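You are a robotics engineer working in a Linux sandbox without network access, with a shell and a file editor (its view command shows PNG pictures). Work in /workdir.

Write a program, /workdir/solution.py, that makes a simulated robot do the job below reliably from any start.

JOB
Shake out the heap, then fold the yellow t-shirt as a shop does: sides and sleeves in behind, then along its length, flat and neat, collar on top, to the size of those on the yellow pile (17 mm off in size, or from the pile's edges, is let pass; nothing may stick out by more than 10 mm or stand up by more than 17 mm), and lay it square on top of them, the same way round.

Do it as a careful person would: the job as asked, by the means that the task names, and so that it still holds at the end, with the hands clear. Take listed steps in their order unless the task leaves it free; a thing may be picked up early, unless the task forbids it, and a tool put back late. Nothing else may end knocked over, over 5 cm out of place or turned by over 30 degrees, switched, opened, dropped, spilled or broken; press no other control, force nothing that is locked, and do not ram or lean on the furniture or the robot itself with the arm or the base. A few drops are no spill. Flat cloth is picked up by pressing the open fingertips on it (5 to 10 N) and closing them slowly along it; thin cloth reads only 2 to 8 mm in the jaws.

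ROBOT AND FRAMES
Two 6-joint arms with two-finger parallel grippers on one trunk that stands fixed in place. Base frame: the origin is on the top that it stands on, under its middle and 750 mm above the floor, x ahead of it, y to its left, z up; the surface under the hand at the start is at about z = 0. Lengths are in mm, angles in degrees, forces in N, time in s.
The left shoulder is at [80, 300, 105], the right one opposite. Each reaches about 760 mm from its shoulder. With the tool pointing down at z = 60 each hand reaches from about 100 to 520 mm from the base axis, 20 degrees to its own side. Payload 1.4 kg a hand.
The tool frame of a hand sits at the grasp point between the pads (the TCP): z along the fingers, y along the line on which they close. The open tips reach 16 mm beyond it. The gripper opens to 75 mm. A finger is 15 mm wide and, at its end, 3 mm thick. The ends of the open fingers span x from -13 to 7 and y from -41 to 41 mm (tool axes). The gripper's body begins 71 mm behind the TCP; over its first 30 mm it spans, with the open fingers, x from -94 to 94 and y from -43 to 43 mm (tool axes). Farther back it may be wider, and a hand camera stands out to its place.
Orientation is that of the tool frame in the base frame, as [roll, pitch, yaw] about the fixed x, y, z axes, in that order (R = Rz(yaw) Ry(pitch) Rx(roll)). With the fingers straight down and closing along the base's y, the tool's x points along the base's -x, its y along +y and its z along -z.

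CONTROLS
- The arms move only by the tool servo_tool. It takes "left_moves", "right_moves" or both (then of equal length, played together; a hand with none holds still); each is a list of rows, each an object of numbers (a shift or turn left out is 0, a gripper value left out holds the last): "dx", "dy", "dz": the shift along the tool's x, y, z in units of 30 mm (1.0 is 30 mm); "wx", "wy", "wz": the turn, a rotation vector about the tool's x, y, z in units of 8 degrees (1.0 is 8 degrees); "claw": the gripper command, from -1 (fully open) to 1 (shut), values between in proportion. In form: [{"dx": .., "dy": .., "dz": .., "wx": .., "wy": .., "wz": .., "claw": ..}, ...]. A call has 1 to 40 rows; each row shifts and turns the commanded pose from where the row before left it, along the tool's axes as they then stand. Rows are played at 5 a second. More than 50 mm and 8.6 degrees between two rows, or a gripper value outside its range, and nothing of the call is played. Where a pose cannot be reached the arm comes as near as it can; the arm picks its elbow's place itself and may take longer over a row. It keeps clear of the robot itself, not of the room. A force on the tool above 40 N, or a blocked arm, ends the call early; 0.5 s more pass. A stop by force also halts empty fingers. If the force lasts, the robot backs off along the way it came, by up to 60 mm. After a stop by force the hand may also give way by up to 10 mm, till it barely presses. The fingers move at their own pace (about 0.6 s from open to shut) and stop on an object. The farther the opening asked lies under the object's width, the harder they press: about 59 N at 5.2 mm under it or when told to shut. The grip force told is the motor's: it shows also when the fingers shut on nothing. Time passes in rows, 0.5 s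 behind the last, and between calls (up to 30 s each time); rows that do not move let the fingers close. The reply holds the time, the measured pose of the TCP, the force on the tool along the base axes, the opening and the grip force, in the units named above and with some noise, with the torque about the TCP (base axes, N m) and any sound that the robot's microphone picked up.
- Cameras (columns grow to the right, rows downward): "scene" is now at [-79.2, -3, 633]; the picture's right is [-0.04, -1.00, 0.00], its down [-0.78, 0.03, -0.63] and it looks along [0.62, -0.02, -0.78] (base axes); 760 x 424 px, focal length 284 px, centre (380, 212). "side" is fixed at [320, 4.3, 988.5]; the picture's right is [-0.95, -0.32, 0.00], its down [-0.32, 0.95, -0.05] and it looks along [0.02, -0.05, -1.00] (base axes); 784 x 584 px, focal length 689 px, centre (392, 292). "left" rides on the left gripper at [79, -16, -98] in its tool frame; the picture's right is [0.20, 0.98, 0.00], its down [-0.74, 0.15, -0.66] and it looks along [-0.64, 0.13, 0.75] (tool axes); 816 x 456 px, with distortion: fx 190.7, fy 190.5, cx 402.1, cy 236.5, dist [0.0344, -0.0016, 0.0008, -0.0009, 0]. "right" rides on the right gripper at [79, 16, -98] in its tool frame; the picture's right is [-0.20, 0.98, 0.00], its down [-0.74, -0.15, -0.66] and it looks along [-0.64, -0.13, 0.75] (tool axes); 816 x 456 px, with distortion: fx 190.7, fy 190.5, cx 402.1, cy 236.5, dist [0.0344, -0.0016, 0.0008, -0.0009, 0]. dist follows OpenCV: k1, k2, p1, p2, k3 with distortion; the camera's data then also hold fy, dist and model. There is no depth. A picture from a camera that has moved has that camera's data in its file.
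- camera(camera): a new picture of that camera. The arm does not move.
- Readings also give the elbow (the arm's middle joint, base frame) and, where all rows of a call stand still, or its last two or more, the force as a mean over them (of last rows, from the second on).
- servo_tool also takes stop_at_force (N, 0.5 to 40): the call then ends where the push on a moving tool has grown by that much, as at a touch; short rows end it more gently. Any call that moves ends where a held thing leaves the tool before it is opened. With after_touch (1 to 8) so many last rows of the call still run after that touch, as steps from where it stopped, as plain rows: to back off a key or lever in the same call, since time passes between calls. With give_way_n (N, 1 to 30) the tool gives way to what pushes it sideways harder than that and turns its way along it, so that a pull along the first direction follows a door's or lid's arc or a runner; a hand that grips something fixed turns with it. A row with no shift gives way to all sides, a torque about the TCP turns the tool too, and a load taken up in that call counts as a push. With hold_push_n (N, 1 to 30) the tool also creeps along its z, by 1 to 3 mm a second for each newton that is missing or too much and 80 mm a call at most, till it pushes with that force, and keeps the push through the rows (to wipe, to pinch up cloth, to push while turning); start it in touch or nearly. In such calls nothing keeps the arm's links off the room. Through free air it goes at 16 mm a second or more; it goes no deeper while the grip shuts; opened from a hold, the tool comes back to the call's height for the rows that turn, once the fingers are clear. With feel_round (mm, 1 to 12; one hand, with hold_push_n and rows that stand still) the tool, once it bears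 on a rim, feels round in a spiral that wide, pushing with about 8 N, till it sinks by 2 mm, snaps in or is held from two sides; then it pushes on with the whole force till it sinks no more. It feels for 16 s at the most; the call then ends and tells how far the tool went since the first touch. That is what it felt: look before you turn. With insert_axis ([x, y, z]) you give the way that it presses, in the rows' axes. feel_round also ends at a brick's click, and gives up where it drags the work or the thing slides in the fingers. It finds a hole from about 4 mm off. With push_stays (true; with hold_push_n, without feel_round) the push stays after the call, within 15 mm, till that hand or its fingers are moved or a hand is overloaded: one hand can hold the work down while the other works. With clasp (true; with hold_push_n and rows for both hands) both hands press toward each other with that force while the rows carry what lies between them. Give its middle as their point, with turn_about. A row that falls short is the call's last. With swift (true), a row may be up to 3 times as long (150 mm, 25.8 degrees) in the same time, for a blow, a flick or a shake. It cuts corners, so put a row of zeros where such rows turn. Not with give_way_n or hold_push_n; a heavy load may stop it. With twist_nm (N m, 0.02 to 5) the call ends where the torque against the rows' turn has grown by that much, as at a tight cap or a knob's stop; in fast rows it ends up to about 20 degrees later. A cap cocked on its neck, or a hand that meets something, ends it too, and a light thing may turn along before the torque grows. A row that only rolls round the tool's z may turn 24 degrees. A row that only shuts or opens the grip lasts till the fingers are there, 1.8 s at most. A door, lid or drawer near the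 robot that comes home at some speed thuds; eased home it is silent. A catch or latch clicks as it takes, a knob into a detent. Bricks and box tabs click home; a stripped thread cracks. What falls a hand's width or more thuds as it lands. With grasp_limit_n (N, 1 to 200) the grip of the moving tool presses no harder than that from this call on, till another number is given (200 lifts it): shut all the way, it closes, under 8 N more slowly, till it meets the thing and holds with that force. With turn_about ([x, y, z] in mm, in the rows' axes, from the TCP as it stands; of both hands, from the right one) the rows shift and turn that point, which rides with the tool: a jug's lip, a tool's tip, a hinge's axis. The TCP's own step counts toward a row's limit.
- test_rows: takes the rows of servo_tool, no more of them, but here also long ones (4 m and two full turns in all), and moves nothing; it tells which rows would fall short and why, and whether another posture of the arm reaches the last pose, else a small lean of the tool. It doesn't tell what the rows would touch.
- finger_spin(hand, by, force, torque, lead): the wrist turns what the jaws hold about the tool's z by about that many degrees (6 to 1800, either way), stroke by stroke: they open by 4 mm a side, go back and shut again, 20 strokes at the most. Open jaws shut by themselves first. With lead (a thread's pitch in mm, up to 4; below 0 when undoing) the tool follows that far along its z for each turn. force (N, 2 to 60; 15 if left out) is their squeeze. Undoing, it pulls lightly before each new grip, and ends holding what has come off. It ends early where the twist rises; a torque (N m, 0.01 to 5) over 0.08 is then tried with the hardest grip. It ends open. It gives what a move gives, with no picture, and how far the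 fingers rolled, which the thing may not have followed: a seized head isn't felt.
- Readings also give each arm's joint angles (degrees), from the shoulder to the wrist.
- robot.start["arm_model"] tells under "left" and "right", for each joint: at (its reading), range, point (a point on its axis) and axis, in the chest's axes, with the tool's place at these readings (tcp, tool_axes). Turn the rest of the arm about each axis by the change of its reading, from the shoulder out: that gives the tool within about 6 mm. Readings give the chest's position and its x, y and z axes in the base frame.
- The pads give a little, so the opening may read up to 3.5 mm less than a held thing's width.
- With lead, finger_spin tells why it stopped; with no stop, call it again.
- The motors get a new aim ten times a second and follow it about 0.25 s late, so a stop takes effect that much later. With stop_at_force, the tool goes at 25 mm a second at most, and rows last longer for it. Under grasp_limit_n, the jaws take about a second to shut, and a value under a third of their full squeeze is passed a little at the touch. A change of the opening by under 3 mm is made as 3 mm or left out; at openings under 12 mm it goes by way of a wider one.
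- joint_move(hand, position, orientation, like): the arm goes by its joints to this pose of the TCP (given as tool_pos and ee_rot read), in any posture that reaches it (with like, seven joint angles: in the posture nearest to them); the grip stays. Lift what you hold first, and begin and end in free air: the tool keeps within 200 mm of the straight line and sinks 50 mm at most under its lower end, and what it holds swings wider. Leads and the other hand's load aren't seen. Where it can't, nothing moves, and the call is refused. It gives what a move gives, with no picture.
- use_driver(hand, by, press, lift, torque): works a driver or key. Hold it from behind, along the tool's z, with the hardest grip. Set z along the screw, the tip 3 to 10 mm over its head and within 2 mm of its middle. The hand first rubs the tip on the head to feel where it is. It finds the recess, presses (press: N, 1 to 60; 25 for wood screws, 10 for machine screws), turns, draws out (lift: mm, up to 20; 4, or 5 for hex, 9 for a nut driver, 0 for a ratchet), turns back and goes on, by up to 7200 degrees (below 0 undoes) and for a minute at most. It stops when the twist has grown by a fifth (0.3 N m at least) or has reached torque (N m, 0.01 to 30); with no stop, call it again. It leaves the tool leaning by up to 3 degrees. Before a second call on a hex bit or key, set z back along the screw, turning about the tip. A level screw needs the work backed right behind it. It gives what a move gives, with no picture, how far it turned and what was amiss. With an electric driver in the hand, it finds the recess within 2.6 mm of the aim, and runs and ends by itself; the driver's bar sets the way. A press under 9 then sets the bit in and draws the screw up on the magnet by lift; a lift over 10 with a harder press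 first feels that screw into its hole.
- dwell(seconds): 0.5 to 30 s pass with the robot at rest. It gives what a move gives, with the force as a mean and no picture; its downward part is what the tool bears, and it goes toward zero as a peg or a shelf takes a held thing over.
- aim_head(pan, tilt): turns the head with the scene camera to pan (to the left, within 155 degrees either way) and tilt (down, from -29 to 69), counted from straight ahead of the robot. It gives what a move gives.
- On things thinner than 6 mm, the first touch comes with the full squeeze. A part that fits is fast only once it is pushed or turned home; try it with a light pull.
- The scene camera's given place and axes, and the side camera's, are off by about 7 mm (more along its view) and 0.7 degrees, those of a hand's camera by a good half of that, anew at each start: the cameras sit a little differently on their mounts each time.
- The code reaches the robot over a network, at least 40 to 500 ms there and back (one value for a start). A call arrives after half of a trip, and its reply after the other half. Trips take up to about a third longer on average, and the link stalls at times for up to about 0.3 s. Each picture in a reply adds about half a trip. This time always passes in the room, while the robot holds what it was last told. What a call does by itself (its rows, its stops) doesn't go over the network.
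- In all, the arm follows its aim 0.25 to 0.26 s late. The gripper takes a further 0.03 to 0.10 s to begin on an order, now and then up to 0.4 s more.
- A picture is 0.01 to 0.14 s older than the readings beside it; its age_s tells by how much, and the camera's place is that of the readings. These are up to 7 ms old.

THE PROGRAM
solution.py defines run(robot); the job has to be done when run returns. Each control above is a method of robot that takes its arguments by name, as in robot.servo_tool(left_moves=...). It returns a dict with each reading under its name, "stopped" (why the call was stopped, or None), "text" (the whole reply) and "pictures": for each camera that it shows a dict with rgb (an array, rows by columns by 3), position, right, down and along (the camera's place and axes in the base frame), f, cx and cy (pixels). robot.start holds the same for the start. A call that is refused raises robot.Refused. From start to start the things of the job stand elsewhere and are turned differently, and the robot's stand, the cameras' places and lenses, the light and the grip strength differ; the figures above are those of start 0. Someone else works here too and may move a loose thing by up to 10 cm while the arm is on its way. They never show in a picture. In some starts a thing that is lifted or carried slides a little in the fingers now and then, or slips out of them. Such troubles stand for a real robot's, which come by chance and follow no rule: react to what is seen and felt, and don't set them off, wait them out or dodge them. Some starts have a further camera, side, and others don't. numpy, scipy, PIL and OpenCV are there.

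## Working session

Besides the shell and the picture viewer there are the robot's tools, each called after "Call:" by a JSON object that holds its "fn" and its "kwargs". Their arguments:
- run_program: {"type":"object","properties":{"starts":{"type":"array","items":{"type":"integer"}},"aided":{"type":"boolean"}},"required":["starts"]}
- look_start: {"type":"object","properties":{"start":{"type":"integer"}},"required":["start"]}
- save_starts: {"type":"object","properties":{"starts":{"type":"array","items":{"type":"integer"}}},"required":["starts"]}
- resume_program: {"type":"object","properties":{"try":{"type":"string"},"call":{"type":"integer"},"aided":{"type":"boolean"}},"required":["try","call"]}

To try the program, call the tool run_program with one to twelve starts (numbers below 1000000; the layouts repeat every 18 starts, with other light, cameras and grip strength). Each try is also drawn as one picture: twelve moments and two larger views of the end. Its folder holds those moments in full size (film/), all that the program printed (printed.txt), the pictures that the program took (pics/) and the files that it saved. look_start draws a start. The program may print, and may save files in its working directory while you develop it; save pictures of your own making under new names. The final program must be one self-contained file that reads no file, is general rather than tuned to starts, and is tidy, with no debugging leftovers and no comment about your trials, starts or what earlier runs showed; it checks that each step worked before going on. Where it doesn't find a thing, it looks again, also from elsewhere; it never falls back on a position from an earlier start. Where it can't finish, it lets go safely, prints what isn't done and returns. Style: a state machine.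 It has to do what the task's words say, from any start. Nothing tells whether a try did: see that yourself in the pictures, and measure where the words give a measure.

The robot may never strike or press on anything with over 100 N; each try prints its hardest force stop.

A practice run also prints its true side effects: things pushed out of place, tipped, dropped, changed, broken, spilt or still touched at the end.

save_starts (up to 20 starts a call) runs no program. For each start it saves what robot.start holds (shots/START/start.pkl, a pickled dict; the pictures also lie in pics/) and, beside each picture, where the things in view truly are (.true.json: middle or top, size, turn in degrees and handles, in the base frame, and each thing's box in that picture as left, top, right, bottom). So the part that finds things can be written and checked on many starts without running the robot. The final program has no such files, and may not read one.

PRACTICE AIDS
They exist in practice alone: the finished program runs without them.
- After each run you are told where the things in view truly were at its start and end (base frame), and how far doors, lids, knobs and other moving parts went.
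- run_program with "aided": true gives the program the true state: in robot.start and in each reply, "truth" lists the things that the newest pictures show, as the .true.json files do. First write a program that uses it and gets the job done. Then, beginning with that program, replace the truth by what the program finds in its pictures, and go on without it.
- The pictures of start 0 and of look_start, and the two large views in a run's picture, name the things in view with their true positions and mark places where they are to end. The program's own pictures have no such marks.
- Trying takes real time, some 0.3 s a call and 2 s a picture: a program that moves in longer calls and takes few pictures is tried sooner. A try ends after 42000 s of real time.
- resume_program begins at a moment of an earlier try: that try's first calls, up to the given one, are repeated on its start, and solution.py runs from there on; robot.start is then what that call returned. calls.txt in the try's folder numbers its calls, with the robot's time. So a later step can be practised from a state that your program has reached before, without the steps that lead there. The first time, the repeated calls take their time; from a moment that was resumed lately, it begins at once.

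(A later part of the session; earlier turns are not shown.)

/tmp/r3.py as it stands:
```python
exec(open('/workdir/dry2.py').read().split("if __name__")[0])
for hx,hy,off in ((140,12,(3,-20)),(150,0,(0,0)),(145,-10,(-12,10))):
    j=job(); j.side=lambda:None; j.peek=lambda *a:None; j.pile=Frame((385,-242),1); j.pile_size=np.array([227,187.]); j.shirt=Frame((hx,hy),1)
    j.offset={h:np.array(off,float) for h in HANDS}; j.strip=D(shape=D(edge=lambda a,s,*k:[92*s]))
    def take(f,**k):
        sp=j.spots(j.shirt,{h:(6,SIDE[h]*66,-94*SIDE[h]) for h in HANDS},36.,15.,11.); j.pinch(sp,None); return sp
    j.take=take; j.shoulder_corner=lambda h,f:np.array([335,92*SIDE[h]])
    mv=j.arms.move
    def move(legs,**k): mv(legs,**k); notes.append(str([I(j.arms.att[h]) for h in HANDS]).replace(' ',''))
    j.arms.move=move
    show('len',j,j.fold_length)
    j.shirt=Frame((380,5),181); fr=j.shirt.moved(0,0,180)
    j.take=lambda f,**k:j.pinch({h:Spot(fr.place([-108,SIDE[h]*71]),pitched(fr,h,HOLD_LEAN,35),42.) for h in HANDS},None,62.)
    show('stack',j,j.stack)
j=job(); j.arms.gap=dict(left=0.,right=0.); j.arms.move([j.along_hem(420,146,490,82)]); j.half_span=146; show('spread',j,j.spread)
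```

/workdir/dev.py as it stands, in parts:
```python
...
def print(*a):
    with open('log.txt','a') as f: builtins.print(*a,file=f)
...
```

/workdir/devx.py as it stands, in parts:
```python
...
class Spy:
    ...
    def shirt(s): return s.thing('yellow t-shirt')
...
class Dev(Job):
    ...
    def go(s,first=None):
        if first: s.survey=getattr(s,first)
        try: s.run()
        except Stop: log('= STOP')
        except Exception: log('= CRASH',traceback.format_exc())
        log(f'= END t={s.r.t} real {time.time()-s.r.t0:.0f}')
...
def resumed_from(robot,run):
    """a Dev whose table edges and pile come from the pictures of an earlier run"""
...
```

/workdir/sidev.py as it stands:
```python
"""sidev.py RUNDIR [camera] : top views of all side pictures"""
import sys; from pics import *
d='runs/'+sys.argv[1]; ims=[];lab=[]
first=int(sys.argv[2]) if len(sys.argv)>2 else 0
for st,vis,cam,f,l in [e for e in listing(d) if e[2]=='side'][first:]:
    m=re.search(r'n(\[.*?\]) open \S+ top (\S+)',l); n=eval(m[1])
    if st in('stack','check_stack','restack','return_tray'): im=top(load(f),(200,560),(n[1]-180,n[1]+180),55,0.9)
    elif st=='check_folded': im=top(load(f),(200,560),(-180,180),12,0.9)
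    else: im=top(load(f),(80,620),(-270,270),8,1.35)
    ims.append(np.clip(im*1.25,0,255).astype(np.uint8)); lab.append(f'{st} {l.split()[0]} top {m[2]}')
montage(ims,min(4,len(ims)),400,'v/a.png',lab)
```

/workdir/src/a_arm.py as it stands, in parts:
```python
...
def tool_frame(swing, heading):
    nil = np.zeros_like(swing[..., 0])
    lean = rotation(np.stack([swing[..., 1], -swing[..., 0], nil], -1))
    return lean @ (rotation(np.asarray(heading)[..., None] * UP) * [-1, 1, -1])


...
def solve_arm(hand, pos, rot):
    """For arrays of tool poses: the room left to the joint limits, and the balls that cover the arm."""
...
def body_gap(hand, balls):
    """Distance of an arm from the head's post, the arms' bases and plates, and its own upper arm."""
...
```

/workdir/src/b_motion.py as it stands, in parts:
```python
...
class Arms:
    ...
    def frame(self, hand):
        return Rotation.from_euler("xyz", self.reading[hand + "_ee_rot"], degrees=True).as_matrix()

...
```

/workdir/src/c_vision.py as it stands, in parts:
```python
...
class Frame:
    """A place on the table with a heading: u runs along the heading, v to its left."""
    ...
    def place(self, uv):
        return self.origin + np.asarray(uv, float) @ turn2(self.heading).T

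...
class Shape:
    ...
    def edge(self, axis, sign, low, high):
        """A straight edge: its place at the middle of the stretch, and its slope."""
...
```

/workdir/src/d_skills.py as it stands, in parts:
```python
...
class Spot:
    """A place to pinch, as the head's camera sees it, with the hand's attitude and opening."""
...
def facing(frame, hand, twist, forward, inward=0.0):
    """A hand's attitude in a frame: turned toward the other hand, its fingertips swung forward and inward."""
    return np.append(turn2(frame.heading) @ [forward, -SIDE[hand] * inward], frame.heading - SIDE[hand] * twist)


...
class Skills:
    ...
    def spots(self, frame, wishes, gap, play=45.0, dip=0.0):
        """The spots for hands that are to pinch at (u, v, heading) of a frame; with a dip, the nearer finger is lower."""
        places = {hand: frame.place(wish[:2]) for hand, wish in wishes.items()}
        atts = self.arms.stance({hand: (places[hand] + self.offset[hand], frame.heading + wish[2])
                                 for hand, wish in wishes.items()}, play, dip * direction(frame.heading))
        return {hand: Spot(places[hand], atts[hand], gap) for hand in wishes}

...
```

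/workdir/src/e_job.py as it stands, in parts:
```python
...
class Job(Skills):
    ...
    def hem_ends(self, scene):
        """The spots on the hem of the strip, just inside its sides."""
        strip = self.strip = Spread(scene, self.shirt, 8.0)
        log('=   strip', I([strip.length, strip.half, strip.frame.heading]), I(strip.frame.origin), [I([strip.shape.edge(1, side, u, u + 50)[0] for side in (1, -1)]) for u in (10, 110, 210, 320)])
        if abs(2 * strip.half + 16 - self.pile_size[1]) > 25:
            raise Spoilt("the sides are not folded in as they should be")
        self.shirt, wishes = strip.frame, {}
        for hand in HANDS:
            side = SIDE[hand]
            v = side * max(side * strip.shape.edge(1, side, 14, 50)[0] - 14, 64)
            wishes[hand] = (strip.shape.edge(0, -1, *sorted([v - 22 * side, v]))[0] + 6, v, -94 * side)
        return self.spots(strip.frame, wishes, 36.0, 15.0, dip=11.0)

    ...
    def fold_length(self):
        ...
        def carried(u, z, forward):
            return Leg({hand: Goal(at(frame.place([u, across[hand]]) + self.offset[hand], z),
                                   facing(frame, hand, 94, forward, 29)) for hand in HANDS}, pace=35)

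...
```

```bash
cd /workdir && cp /tmp/src_bak_052/b_motion.py /tmp/src_bak_052/d_skills.py src/ && python - <<'E'
p='src/e_job.py'; s=open(p).read()
s=s.replace('''        self.shirt, wishes = strip.frame, {}
''','''        self.shirt, spots = strip.frame, {}
''')
s=s.replace('''            wishes[hand] = (strip.shape.edge(0, -1, *sorted([v - 22 * side, v]))[0] + 6, v, -94 * side)
        return self.spots(strip.frame, wishes, 36.0, 15.0, dip=11.0)''','''            u = strip.shape.edge(0, -1, *sorted([v - 22 * side, v]))[0] + 5
            spots[hand] = Spot(strip.frame.place([u, v]), facing(strip.frame, hand, 99, 7, 28), 36.0)
        return spots''')
s=s.replace("v = side * max(side * strip.shape.edge(1, side, 14, 50)[0] - 14, 64)","v = side * max(side * strip.shape.edge(1, side, 14, 50)[0] - 12, 66)")
s=s.replace("facing(frame, hand, 94, forward, 29)","facing(frame, hand, 97, forward, 28)")
open(p,'w').write(s)
s=open('/tmp/r3.py').read()
s=s.replace("j.spots(j.shirt,{h:(6,SIDE[h]*66,-94*SIDE[h]) for h in HANDS},36.,15.,11.)","{h:Spot(j.shirt.place([5,SIDE[h]*67]),facing(j.shirt,h,99,7,28),36.) for h in HANDS}")
open('/tmp/r3.py','w').write(s)
E
python /tmp/r3.py | grep len | cut -c1-900; cat > solution.py <<'E'
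exec(open('/workdir/devx.py').read())
@guarded
def run(robot):
    j=resumed_from(robot,'046_start139'); j.limit=420; j.max_troubles=1; j.stop_at='return_tray'
    j.pile_size=np.array([227,188.]); j.half_span=145
    j.go('spread')
E
```

```text
len 15.5s [[6,-23,-98],[8,33,100]] STRAIN 0.49 [left 4/5 [147, 59, 11, 7, -28, -98] slack 28 body 16] [[7,-28,-98],[7,28,100]] [[7,-28,-98],[7,28,100]] [[-7,-25,-96],[0,31,98]] [[26,2,4],[26,-2,-4]]
len 15.1s STRAIN 0.64 [left 29/30 [154, 67, 48, 6, -23, -98] slack 38 body 43] STRAIN 0.64 [left 35/36 [154, 67, 48, 6, -23, -98] slack 38 body 43] STRAIN 0.64 [left 38/39 [154, 67, 48, 6, -23, -98] slack 38 body 43] STRAIN 0.64 [left 33/34 [154, 67, 48, 6, -23, -98] slack 38 body 43] [[6,-23,-98],[8,33,100]] [[6,-23,-98],[8,33,100]] [[6,-23,-98],[8,33,100]] [[-7,-25,-96],[1,31,98]] [[26,2,4],[26,-2,-4]]
len 15.5s STRAIN 0.99 [left 29/30 [137, 67, 48, 6, -23, -98] slack 37 body 29] STRAIN 0.99 [left 35/36 [137, 67, 48, 6, -23, -98] slack 37 body 29] STRAIN 0.99 [left 38/39 [137, 67, 48, 6, -23, -98] slack 37 body 29] STRAIN 0.99 [left 34/35 [137, 67, 48, 6, -23, -98] slack 37 body 29] [[6,-23,-98],[8,33,100]] STRAIN 0.75 [left 0/5 [137, 67, 48, 6, -23, -98] slack 37 body 29] [[6,-23,-98],[7,28,100]] STRAIN 0.73 [left 1/3 [137, 67, -1, 6, -23, -98] slack 29 body 8] [right 1/3 [139, -67, 1, 7, 28, 100] slack 25 body 5] [[6,-23,-98],[7,28,100]] [[-7,-25,-96],[1,31,98]] [[26,2,4],[26,-2,-4]]
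```

```bash
cd /workdir && cat > /tmp/r2.py <<'E'
exec(open('/workdir/dry2.py').read().split("if __name__")[0])
f=Frame((0,0),0)
for x in (145,160):
  for lean in (26,30,34,38):
    row=[]
    for tw in (80,90,97,105,115):
        fw=(11-lean*np.sin(np.radians(tw-90)))/np.cos(np.radians(tw-90)); B={}
        for h in HANDS:
            a=facing(f,h,tw,fw,lean); R=tool_frame(a[:2],a[2]); P=np.array([x,66*SIDE[h],20]); sl,B[h]=solve_arm(h,P,R)
        D_=np.linalg.norm(B['left'][:,None]-B['right'],axis=-1)-BALL_RADII[:,None]-BALL_RADII; k=np.unravel_index(D_.argmin(),D_.shape)
        row.append(f"t{tw} f{fw:.0f}: body{body_gap('right',B['right']):.0f} pair{D_.min():.0f}({k[0]}) low{(B['left'][3:,2]-BALL_RADII[3:]).min():.0f}")
    print(x,lean,' | '.join(row))
E
python /tmp/r2.py
```

```text
145 26 t80 f16: body-3 pair-11(4) low53 | t90 f11: body9 pair3(4) low58 | t97 f8: body20 pair6(3) low60 | t105 f4: body19 pair-3(3) low62 | t115 f0: body21 pair-9(3) low63
145 30 t80 f16: body-12 pair1(4) low44 | t90 f11: body2 pair15(4) low49 | t97 f7: body14 pair18(3) low52 | t105 f3: body24 pair10(3) low53 | t115 f-2: body27 pair4(3) low54
145 34 t80 f17: body-20 pair14(4) low34 | t90 f11: body-4 pair28(4) low40 | t97 f7: body9 pair32(3) low42 | t105 f2: body25 pair23(3) low44 | t115 f-4: body34 pair18(3) low44
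145 38 t80 f18: body-27 pair27(4) low25 | t90 f11: body-10 pair41(4) low31 | t97 f6: body4 pair45(3) low33 | t105 f1: body21 pair37(3) low35 | t115 f-6: body41 pair32(3) low34
160 26 t80 f16: body4 pair-11(4) low53 | t90 f11: body19 pair3(4) low58 | t97 f8: body31 pair6(3) low60 | t105 f4: body32 pair-3(3) low62 | t115 f0: body33 pair-9(3) low63
160 30 t80 f16: body-4 pair1(4) low44 | t90 f11: body13 pair15(4) low49 | t97 f7: body25 pair18(3) low52 | t105 f3: body37 pair10(3) low53 | t115 f-2: body39 pair4(3) low54
160 34 t80 f17: body-11 pair14(4) low34 | t90 f11: body7 pair28(4) low40 | t97 f7: body21 pair32(3) low42 | t105 f2: body37 pair23(3) low44 | t115 f-4: body45 pair18(3) low44
160 38 t80 f18: body-17 pair27(4) low25 | t90 f11: body2 pair41(4) low31 | t97 f6: body17 pair45(3) low33 | t105 f1: body34 pair37(3) low35 | t115 f-6: body52 pair32(3) low34
```

```bash
cd /workdir && sed -i 's/facing(strip.frame, hand, 99, 7, 28)/facing(strip.frame, hand, 97, 7, 30)/; s/facing(frame, hand, 97, forward, 28)/facing(frame, hand, 97, forward, 30)/' src/e_job.py && sed -i 's/99,7,28/97,7,30/' /tmp/r3.py && python /tmp/r3.py | grep len | cut -c1-600
```

```text
len 15.5s STRAIN 0.74 [left 29/30 [147, 59, 48, 6, -25, -96] slack 38 body 40] STRAIN 0.74 [left 35/36 [147, 59, 48, 6, -25, -96] slack 38 body 40] STRAIN 0.74 [left 39/40 [147, 59, 48, 6, -25, -96] slack 38 body 40] STRAIN 0.74 [left 34/35 [147, 59, 48, 6, -25, -96] slack 38 body 40] [[6,-25,-96],[6,30,98]] STRAIN 0.45 [left 0/5 [147, 59, 48, 6, -25, -96] slack 38 body 40] [[6,-25,-96],[6,30,98]] STRAIN 0.65 [right 1/3 [149, -75, -1, 6, 30, 98] slack 22 body 6] [[6,-25,-96],[6,30,98]] [[-7,-27,-96],[-4,30,98]] [[26,2,4],[26,-2,-4]]
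len 15.5s STRAIN 1.01 [left 29/30 [154, 67, 48, 6, -25, -96] slack 37 body 47] STRAIN 1.01 [left 35/36 [154, 67, 48, 6, -25, -96] slack 37 body 47] STRAIN 1.01 [left 38/39 [154, 67, 48, 6, -25, -96] slack 37 body 47] STRAIN 1.01 [left 33/34 [154, 67, 48, 6, -25, -96] slack 37 body 47] [[6,-25,-96],[6,30,98]] STRAIN 0.73 [left 0/5 [154, 67, 48, 6, -25, -96] slack 37 body 47] [[6,-25,-96],[6,30,98]] [[6,-25,-96],[6,30,98]] [[-7,-27,-96],[-4,30,98]] [[26,2,4],[26,-2,-4]]
len 15.5s [[4,-20,-96],[8,35,98]] STRAIN 1.11 [left 2/5 [137, 67, 34, 6, -25, -96] slack 33 body 25] [right 4/5 [139, -67, 11, 6, 30, 98] slack 25 body 6] [[6,-25,-96],[6,30,98]] STRAIN 1.00 [left 0/3 [137, 67, 10, 6, -25, -96] slack 29 body 10] [right 1/3 [139, -67, 1, 6, 30, 98] slack 23 body -0] [[4,-20,-96],[6,30,98]] [[-7,-27,-96],[-4,30,98]] [[26,2,4],[26,-2,-4]]
```

Call:
{"fn": "resume_program", "kwargs": {"try": "046_start139", "call": 60, "aided": true}}

```text
start 139: the program ran to its end; ended at 236 s after 74 calls; force stops 3, the hardest at 54 N; side effects: rs tray was pushed out of place; picture: runs/053_start139/film.png
truly, at the start (base frame, mm): yellow t-shirt middle [319.0, -73.0, 33.0], its own corners (two of the hem, then the upper outer ends) [[336.0, -55.0, 1.0], [323.0, -105.0, 2.0], [345.0, -160.0, 1.0], [274.0, -20.0, 1.0]], the middle of its top edge [319.0, -99.0, 69.0], 18% lying open; folded yellow t-shirt middle [309.0, -438.0, 35.0], turned 102.0 degrees; folded yellow t-shirt middle [305.0, -438.0, 14.0], turned 100.0 degrees; stock tray middle [308.0, -435.0, 11.0], turned 101.0 degrees
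truly, at the end (base frame, mm): yellow t-shirt middle [355.0, 7.0, 13.0], its own corners (two of the hem, then the upper outer ends) [[446.0, 0.0, 4.0], [458.0, 39.0, 10.0], [398.0, -9.0, 10.0], [391.0, -37.0, 9.0]], the middle of its top edge [463.0, 11.0, 2.0], 26% lying open; folded yellow t-shirt middle [378.0, -233.0, 35.0], turned 90.0 degrees; folded yellow t-shirt middle [377.0, -227.0, 14.0], turned 88.0 degrees; stock tray middle [378.0, -229.0, 11.0], turned 89.0 degrees
```

```bash
cd /workdir && cut -c1-230 runs/053_start139/log.txt; python sidev.py 053_start139
```

```text
edges [(-1, 544.1640509859649), (89, 432.3174967559065), (179, 186.63271592232954), (-91, 895.2251271719219)] pile [303, -421] 10 [217.5 182.2]
= spread t=0 #0
 #1 [50s t=112.4]    | l40 [159,145,64] e[-171,-175,-166] a[21,2,4] F[-1,1,-2] g23.5/0 | r40 [161,-143,63] e[-169,177,-167] a[26,-2,-4] F[-1,0,-3] g24.4/0
 #2 [54s t=115.0]    | l9 [329,323,230] e[-1,3,0] a[21,2,4] F[-3,0,-4] g23.5/0 | r9 [331,-321,230] e[1,-1,0] a[26,-2,-4] F[0,0,-1] g24.4/0
= check_spread t=115.0 #2
 #3 [55s t=] camera side  [[154,-154,2],[154,149,10],[485,250,8],[475,-144,1]] n[572,7,-5] open 0.97 top 21.0
 #4 [56s t=116.5] aim_head  
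 #5 [56s t=] camera scene  [[154,-154,2],[154,149,10],[485,250,8],[475,-144,1]] n[572,7,-5] open 0.97 top 21.0
=   spread [426, 158, 244, 204, 1] [146, 11]
= fold_side t=116.5 #5
 #6 [57s t=] camera scene  [[154,-154,2],[154,149,10],[485,250,8],[475,-144,1]] n[572,7,-5] open 0.97 top 21.0
 #7 [59s t=120.7]    | l14 [452,249,52] e[1,3,4] a[10,1,7] F[4,-1,1] g29.6/0 | r14 [170,158,50] e[4,-1,2] a[0,0,-13] F[-2,-6,-2] g30.2/0
 #8 [60s t=] camera left 
    match left [451, 246] offset [10, -3]
 #9 [61s t=] camera right 
    match right [166, 159] offset [8, -4]
 #10 [69s t=123.0]    | l6 [463,246,18] e[2,3,15] a[10,1,7] F[1,0,7] g29.6/0 | r6 [176,156,22] e[3,1,22] a[0,0,-13] F[0,-2,7] g30.4/0
 #11 [80s t=124.8]    | l3 [465,239,19] e[5,0,18] a[10,1,7] F[1,0,8] g2.3/56 | r3 [174,155,22] e[3,1,22] a[0,0,-13] F[2,0,7] g2.0/54
 #12 [102s t=128.6]    | l15 [482,-11,35] e[3,2,7] a[26,7,7] F[3,-3,2] g2.3/55 | r15 [181,33,30] e[3,0,2] a[1,23,-13] F[3,2,1] g2.0/55
 #13 [112s t=132.4]    | l16 [329,324,229] e[-1,4,-1] a[26,2,4] F[2,-1,2] g21.5/0 | r16 [330,-321,230] e[0,-1,0] a[26,-2,-4] F[-4,1,-4] g22.3/0
= fold_side t=132.4 #13
 #14 [113s t=] camera scene  [[147,-148,3],[157,34,15],[503,-9,15],[469,-142,1]] n[567,12,-1] open 0.73 top 27.0
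 #15 [115s t=136.2]    | l13 [183,-137,53] e[3,1,5] a[-9,-3,18] F[-3,4,-1] g30.4/0 | r13 [461,-176,51] e[2,-1,3] a[10,-1,-6] F[-3,-1,1] g31.3/0
 #16 [116s t=] camera right 
    match right [452, -170] offset [6, -14]
 #17 [117s t=] camera left 
    match left [169, -134] offset [0, -26]
 #18 [126s t=138.8]    | l7 [173,-159,23] e[3,1,22] a[-9,-3,18] F[4,-3,8] g30.7/1 | r7 [461,-182,19] e[3,2,17] a[10,-1,-6] F[5,1,7] g31.0/0
 #19 [140s t=140.9]    | l3 [169,-159,24] e[3,2,21] a[-9,-3,18] F[2,1,6] g2.3/55 | r3 [463,-179,19] e[8,6,19] a[10,-1,-6] F[0,1,5] g2.6/54
 #20 [160s t=143.9]    | l11 [175,-41,31] e[4,0,3] a[-9,-21,18] F[0,-1,1] g2.3/55 | r11 [467,-18,34] e[2,1,6] a[25,-9,-6] F[1,2,3] g2.6/55
 #21 [175s t=147.7]    | l15 [328,323,228] e[-2,3,-2] a[26,2,4] F[2,0,2] g22.3/0 | r15 [331,-320,229] e[1,0,-1] a[26,-2,-4] F[0,1,-1] g22.0/0
= fold_length t=147.7 #21
 #22 [176s t=] camera side  [[152,-19,16],[154,23,15],[497,-15,11],[487,-43,14]] n[564,1,1] open 0.5 top 37.0
 #23 [176s t=] camera scene  [[152,-19,16],[154,23,15],[497,-15,11],[487,-43,14]] n[564,1,1] open 0.5 top 37.0
=   strip [432, 84, 1] [131, 11] [[75, -80], [86, -84], [89, -87], [89, -93]]
 #24 [179s t=152.7]    | l16 [138,59,49] e[2,0,1] a[6,-25,-96] F[0,0,2] g34.2/0 | r16 [148,-70,48] e[3,0,0] a[7,30,98] F[0,-1,-1] g37.1/0
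 #25 [180s t=] camera left 
    match left [136, 77] offset [6, -18]
 #26 [180s t=] camera right 
    match right [139, -57] offset [6, 2]
 #27 [188s t=154.8]    | l5 [143,61,28] e[1,2,16] a[7,-30,-96] F[-2,7,20] g34.2/0 | r5 [149,-53,22] e[4,2,12] a[7,30,98] F[-1,-9,15] g37.1/0
 #28 [244s t=161.8]    | l3 [145,48,28] e[5,-9,11] a[6,-25,-96] F[0,1,7] g2.9/55 | r3 [147,-46,21] e[6,11,10] a[8,35,98] F[0,0,3] g2.6/55
 #29 [278s t=166.2]    | l18 [377,69,83] e[2,-1,3] a[-3,-30,-96] F[-4,1,-1] g2.9/55 | r18 [377,-61,83] e[4,2,3] a[1,33,98] F[-4,0,-1] g2.6/54
 #30 [280s t=] camera side  [[399,-17,61],[382,24,75],[396,-10,11],[387,-39,13]] n[463,11,2] open 0.29 top 88.0
 #31 [282s t=] camera left 
 #32 [285s t=] camera right 
=   corners [326, 99] [340, -79] across [59, -63]
 #33 [305s t=172.1]    | l22 [330,323,231] e[0,3,1] a[26,2,4] F[1,-1,0] g22.0/0 | r22 [331,-320,230] e[1,0,0] a[26,-2,-4] F[3,0,3] g22.3/0
= check_folded t=172.1 #33
 #34 [306s t=] camera side  [[447,0,4],[458,39,10],[398,-9,10],[391,-37,9]] n[463,11,2] open 0.26 top 45.0
 #35 [306s t=] camera scene  [[447,0,4],[458,39,10],[398,-9,10],[391,-37,9]] n[463,11,2] open 0.26 top 45.0
=   bundle [207, 180, 183] [355, 17] pile [227, 188]
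= fetch_tray t=172.1 #35
 #36 [307s t=174.1]    | l5 [268,323,398] e[-2,3,-2] a[62,6,5] F[0,0,-2] g22.0/0 | r5 [271,-322,398] e[1,-2,-2] a[62,-6,-5] F[0,0,-3] g22.3/0
 #37 [308s t=175.8] aim_head  
 #38 [309s t=] camera scene  [[447,0,4],[458,39,10],[398,-9,10],[391,-37,9]] n[463,11,2] open 0.26 top 45.0
 #39 [311s t=179.3]    | r12 [334,-557,66] e[-1,1,0] a[12,19,11] F[-5,5,-2] g22.3/0
 #40 [311s t=] camera right 
 #41 [312s t=180.9]    | r4 [336,-555,26] e[2,-1,1] a[9,18,11] F[-1,0,2] g22.3/0
 #42 [313s t=181.9]    | r2 [333,-548,22] e[-1,1,-3] a[9,18,11] F[-3,4,0] g7.8/7
 #43 [317s t=184.9]    | r12 [389,-356,23] e[12,-13,-3] a[0,16,0] F[1,-1,-1] g4.9/29
 #44 [319s t=185.9]    | r2 [378,-343,22] e[13,-13,-4] a[0,16,0] F[3,-2,-1] g4.9/29
 #45 [320s t=187.6]    | r5 [378,-364,151] e[1,-1,1] a[10,16,0] F[-2,1,-1] g15.7/0
= fetch_tray t=187.6 #45
 #46 [321s t=189.6]    | l7 [268,324,398] e[-2,4,-2] a[62,6,5] F[0,-1,-1] g22.0/0 | r7 [270,-322,399] e[0,-2,-1] a[62,-6,-5] F[1,-2,-3] g15.7/0
 #47 [322s t=191.0] aim_head  
 #48 [323s t=] camera scene  [[447,0,4],[458,39,10],[398,-9,10],[391,-37,9]] n[463,11,2] open 0.26 top 45.0
= sight_pile t=191.0 #48
 #49 [323s t=192.1]    | l1 [268,324,398] e[-2,4,-2] a[62,6,5] F[0,0,0] g22.0/0 | r1 [269,-322,401] e[-1,-2,1] a[62,-6,-5] F[1,0,0] g15.7/0
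 #50 [324s t=193.2] aim_head  
 #51 [324s t=] camera scene  [[447,0,4],[458,39,10],[398,-9,10],[391,-37,9]] n[463,11,2] open 0.26 top 45.0
 #52 [326s t=196.9]    | l14 [474,-144,105] e[3,5,4] a[20,-37,-90] F[2,0,1] g41.5/0 | r14 [473,-308,104] e[2,-1,3] a[7,24,94] F[-2,1,0] g41.8/0
 #53 [327s t=] camera left 
    match left [460, -146] offset [15, -20]
 #54 [328s t=] camera right 
    match right [465, -293] offset [16, -12]
 #55 [330s t=201.0]    | l14 [330,324,230] e[0,4,0] a[26,2,4] F[0,-1,-1] g41.5/0 | r14 [331,-321,231] e[1,-1,1] a[26,-2,-4] F[3,2,3] g41.8/0
= stack t=201.0 #55
 #56 [331s t=202.4] aim_head  
 #57 [332s t=] camera scene  [[447,0,4],[458,39,10],[398,-9,10],[391,-37,9]] n[463,11,2] open 0.26 top 45.0
=   fold end [-104, 74]
=   fold end [-103, -74]
 #58 [334s t=206.3]    | l15 [261,84,64] e[3,1,2] a[34,-24,-95] F[0,-5,1] g41.5/0 | r15 [265,-74,66] e[3,1,4] a[32,27,100] F[0,0,2] g41.8/0
 #59 [335s t=] camera left 
    match left [248, 86] offset [14, -15]
 #60 [336s t=] camera right 
    match right [256, -62] offset [9, 0]
 #61 [350s t=209.2]   stopped in row 8 (left hand): the force on the tool passed its limit at 44 N (the readings are from after the stop); the commanded pose is now the measured one | l8 [261,76,40] e[0,5,31] a[34,-24,-95] F[-2,2,
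   >> stopped in row 8 (left hand): the force on the tool passed its limit at 44 N (the readings are from after the stop); the commanded pose is now the measured one
=   retry a move ended short of its goal
 #62 [364s t=213.4]    | l17 [334,319,222] e[4,-1,-8] a[21,2,4] F[-2,0,-2] g30.4/0 | r17 [331,-320,224] e[1,0,-6] a[26,-2,-4] F[-2,0,-3] g29.6/0
 #63 [365s t=] camera scene  [[447,0,4],[458,39,10],[398,-9,10],[391,-37,9]] n[463,11,2] open 0.26 top 44.0
=   fold end [-105, 74]
=   fold end [-105, -74]
 #64 [367s t=217.6]    | l16 [247,83,58] e[1,-2,-4] a[31,-20,-94] F[0,-2,1] g42.6/0 | r16 [254,-61,62] e[0,2,0] a[31,27,101] F[-1,1,0] g42.6/0
 #65 [368s t=] camera left 
    match left [246, 85] offset [14, -14]
 #66 [369s t=] camera right 
    match right [254, -63] offset [10, 0]
 #67 [379s t=220.4]   stopped in row 8 (left hand): the force on the tool passed its limit at 49 N (the readings are from after the stop); the commanded pose is now the measured one | l8 [257,72,40] e[-2,0,31] a[34,-24,-94] F[-3,2
   >> stopped in row 8 (left hand): the force on the tool passed its limit at 49 N (the readings are from after the stop); the commanded pose is now the measured one
=   retry a move ended short of its goal
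 #68 [393s t=224.6]    | l17 [333,320,221] e[3,0,-9] a[21,2,4] F[-4,-1,-5] g30.4/0 | r17 [333,-321,225] e[3,-1,-5] a[26,-2,-4] F[-3,1,-4] g29.6/0
 #69 [393s t=] camera scene  [[447,0,4],[458,39,10],[398,-9,10],[391,-37,9]] n[463,11,2] open 0.26 top 44.0
=   fold end [-106, 74]
=   fold end [-104, -74]
 #70 [396s t=228.8]    | l16 [247,84,58] e[1,-2,-4] a[31,-20,-95] F[2,-2,0] g42.3/0 | r16 [256,-61,61] e[1,1,-1] a[32,27,100] F[-2,-2,-1] g41.8/0
 #71 [396s t=] camera left 
    match left [246, 86] offset [14, -14]
 #72 [397s t=] camera right 
    match right [255, -62] offset [10, 0]
 #73 [408s t=231.5]   stopped in row 8 (left hand): the force on the tool passed its limit at 54 N (the readings are from after the stop); the commanded pose is now the measured one | l8 [256,73,40] e[-3,1,31] a[34,-24,-95] F[-1,2
   >> stopped in row 8 (left hand): the force on the tool passed its limit at 54 N (the readings are from after the stop); the commanded pose is now the measured one
=   retry a move ended short of its goal
 #74 [422s t=235.7]    | l17 [334,320,221] e[4,0,-9] a[21,2,4] F[-3,-1,-3] g30.2/0 | r17 [332,-320,225] e[2,0,-5] a[26,-2,-4] F[-3,-1,-2] g29.6/0
= TROUBLE Trouble a move ended short of its goal | line ['take', 'pinch', 'move', 'play']
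= STOP
= END t=235.7 real 422
```

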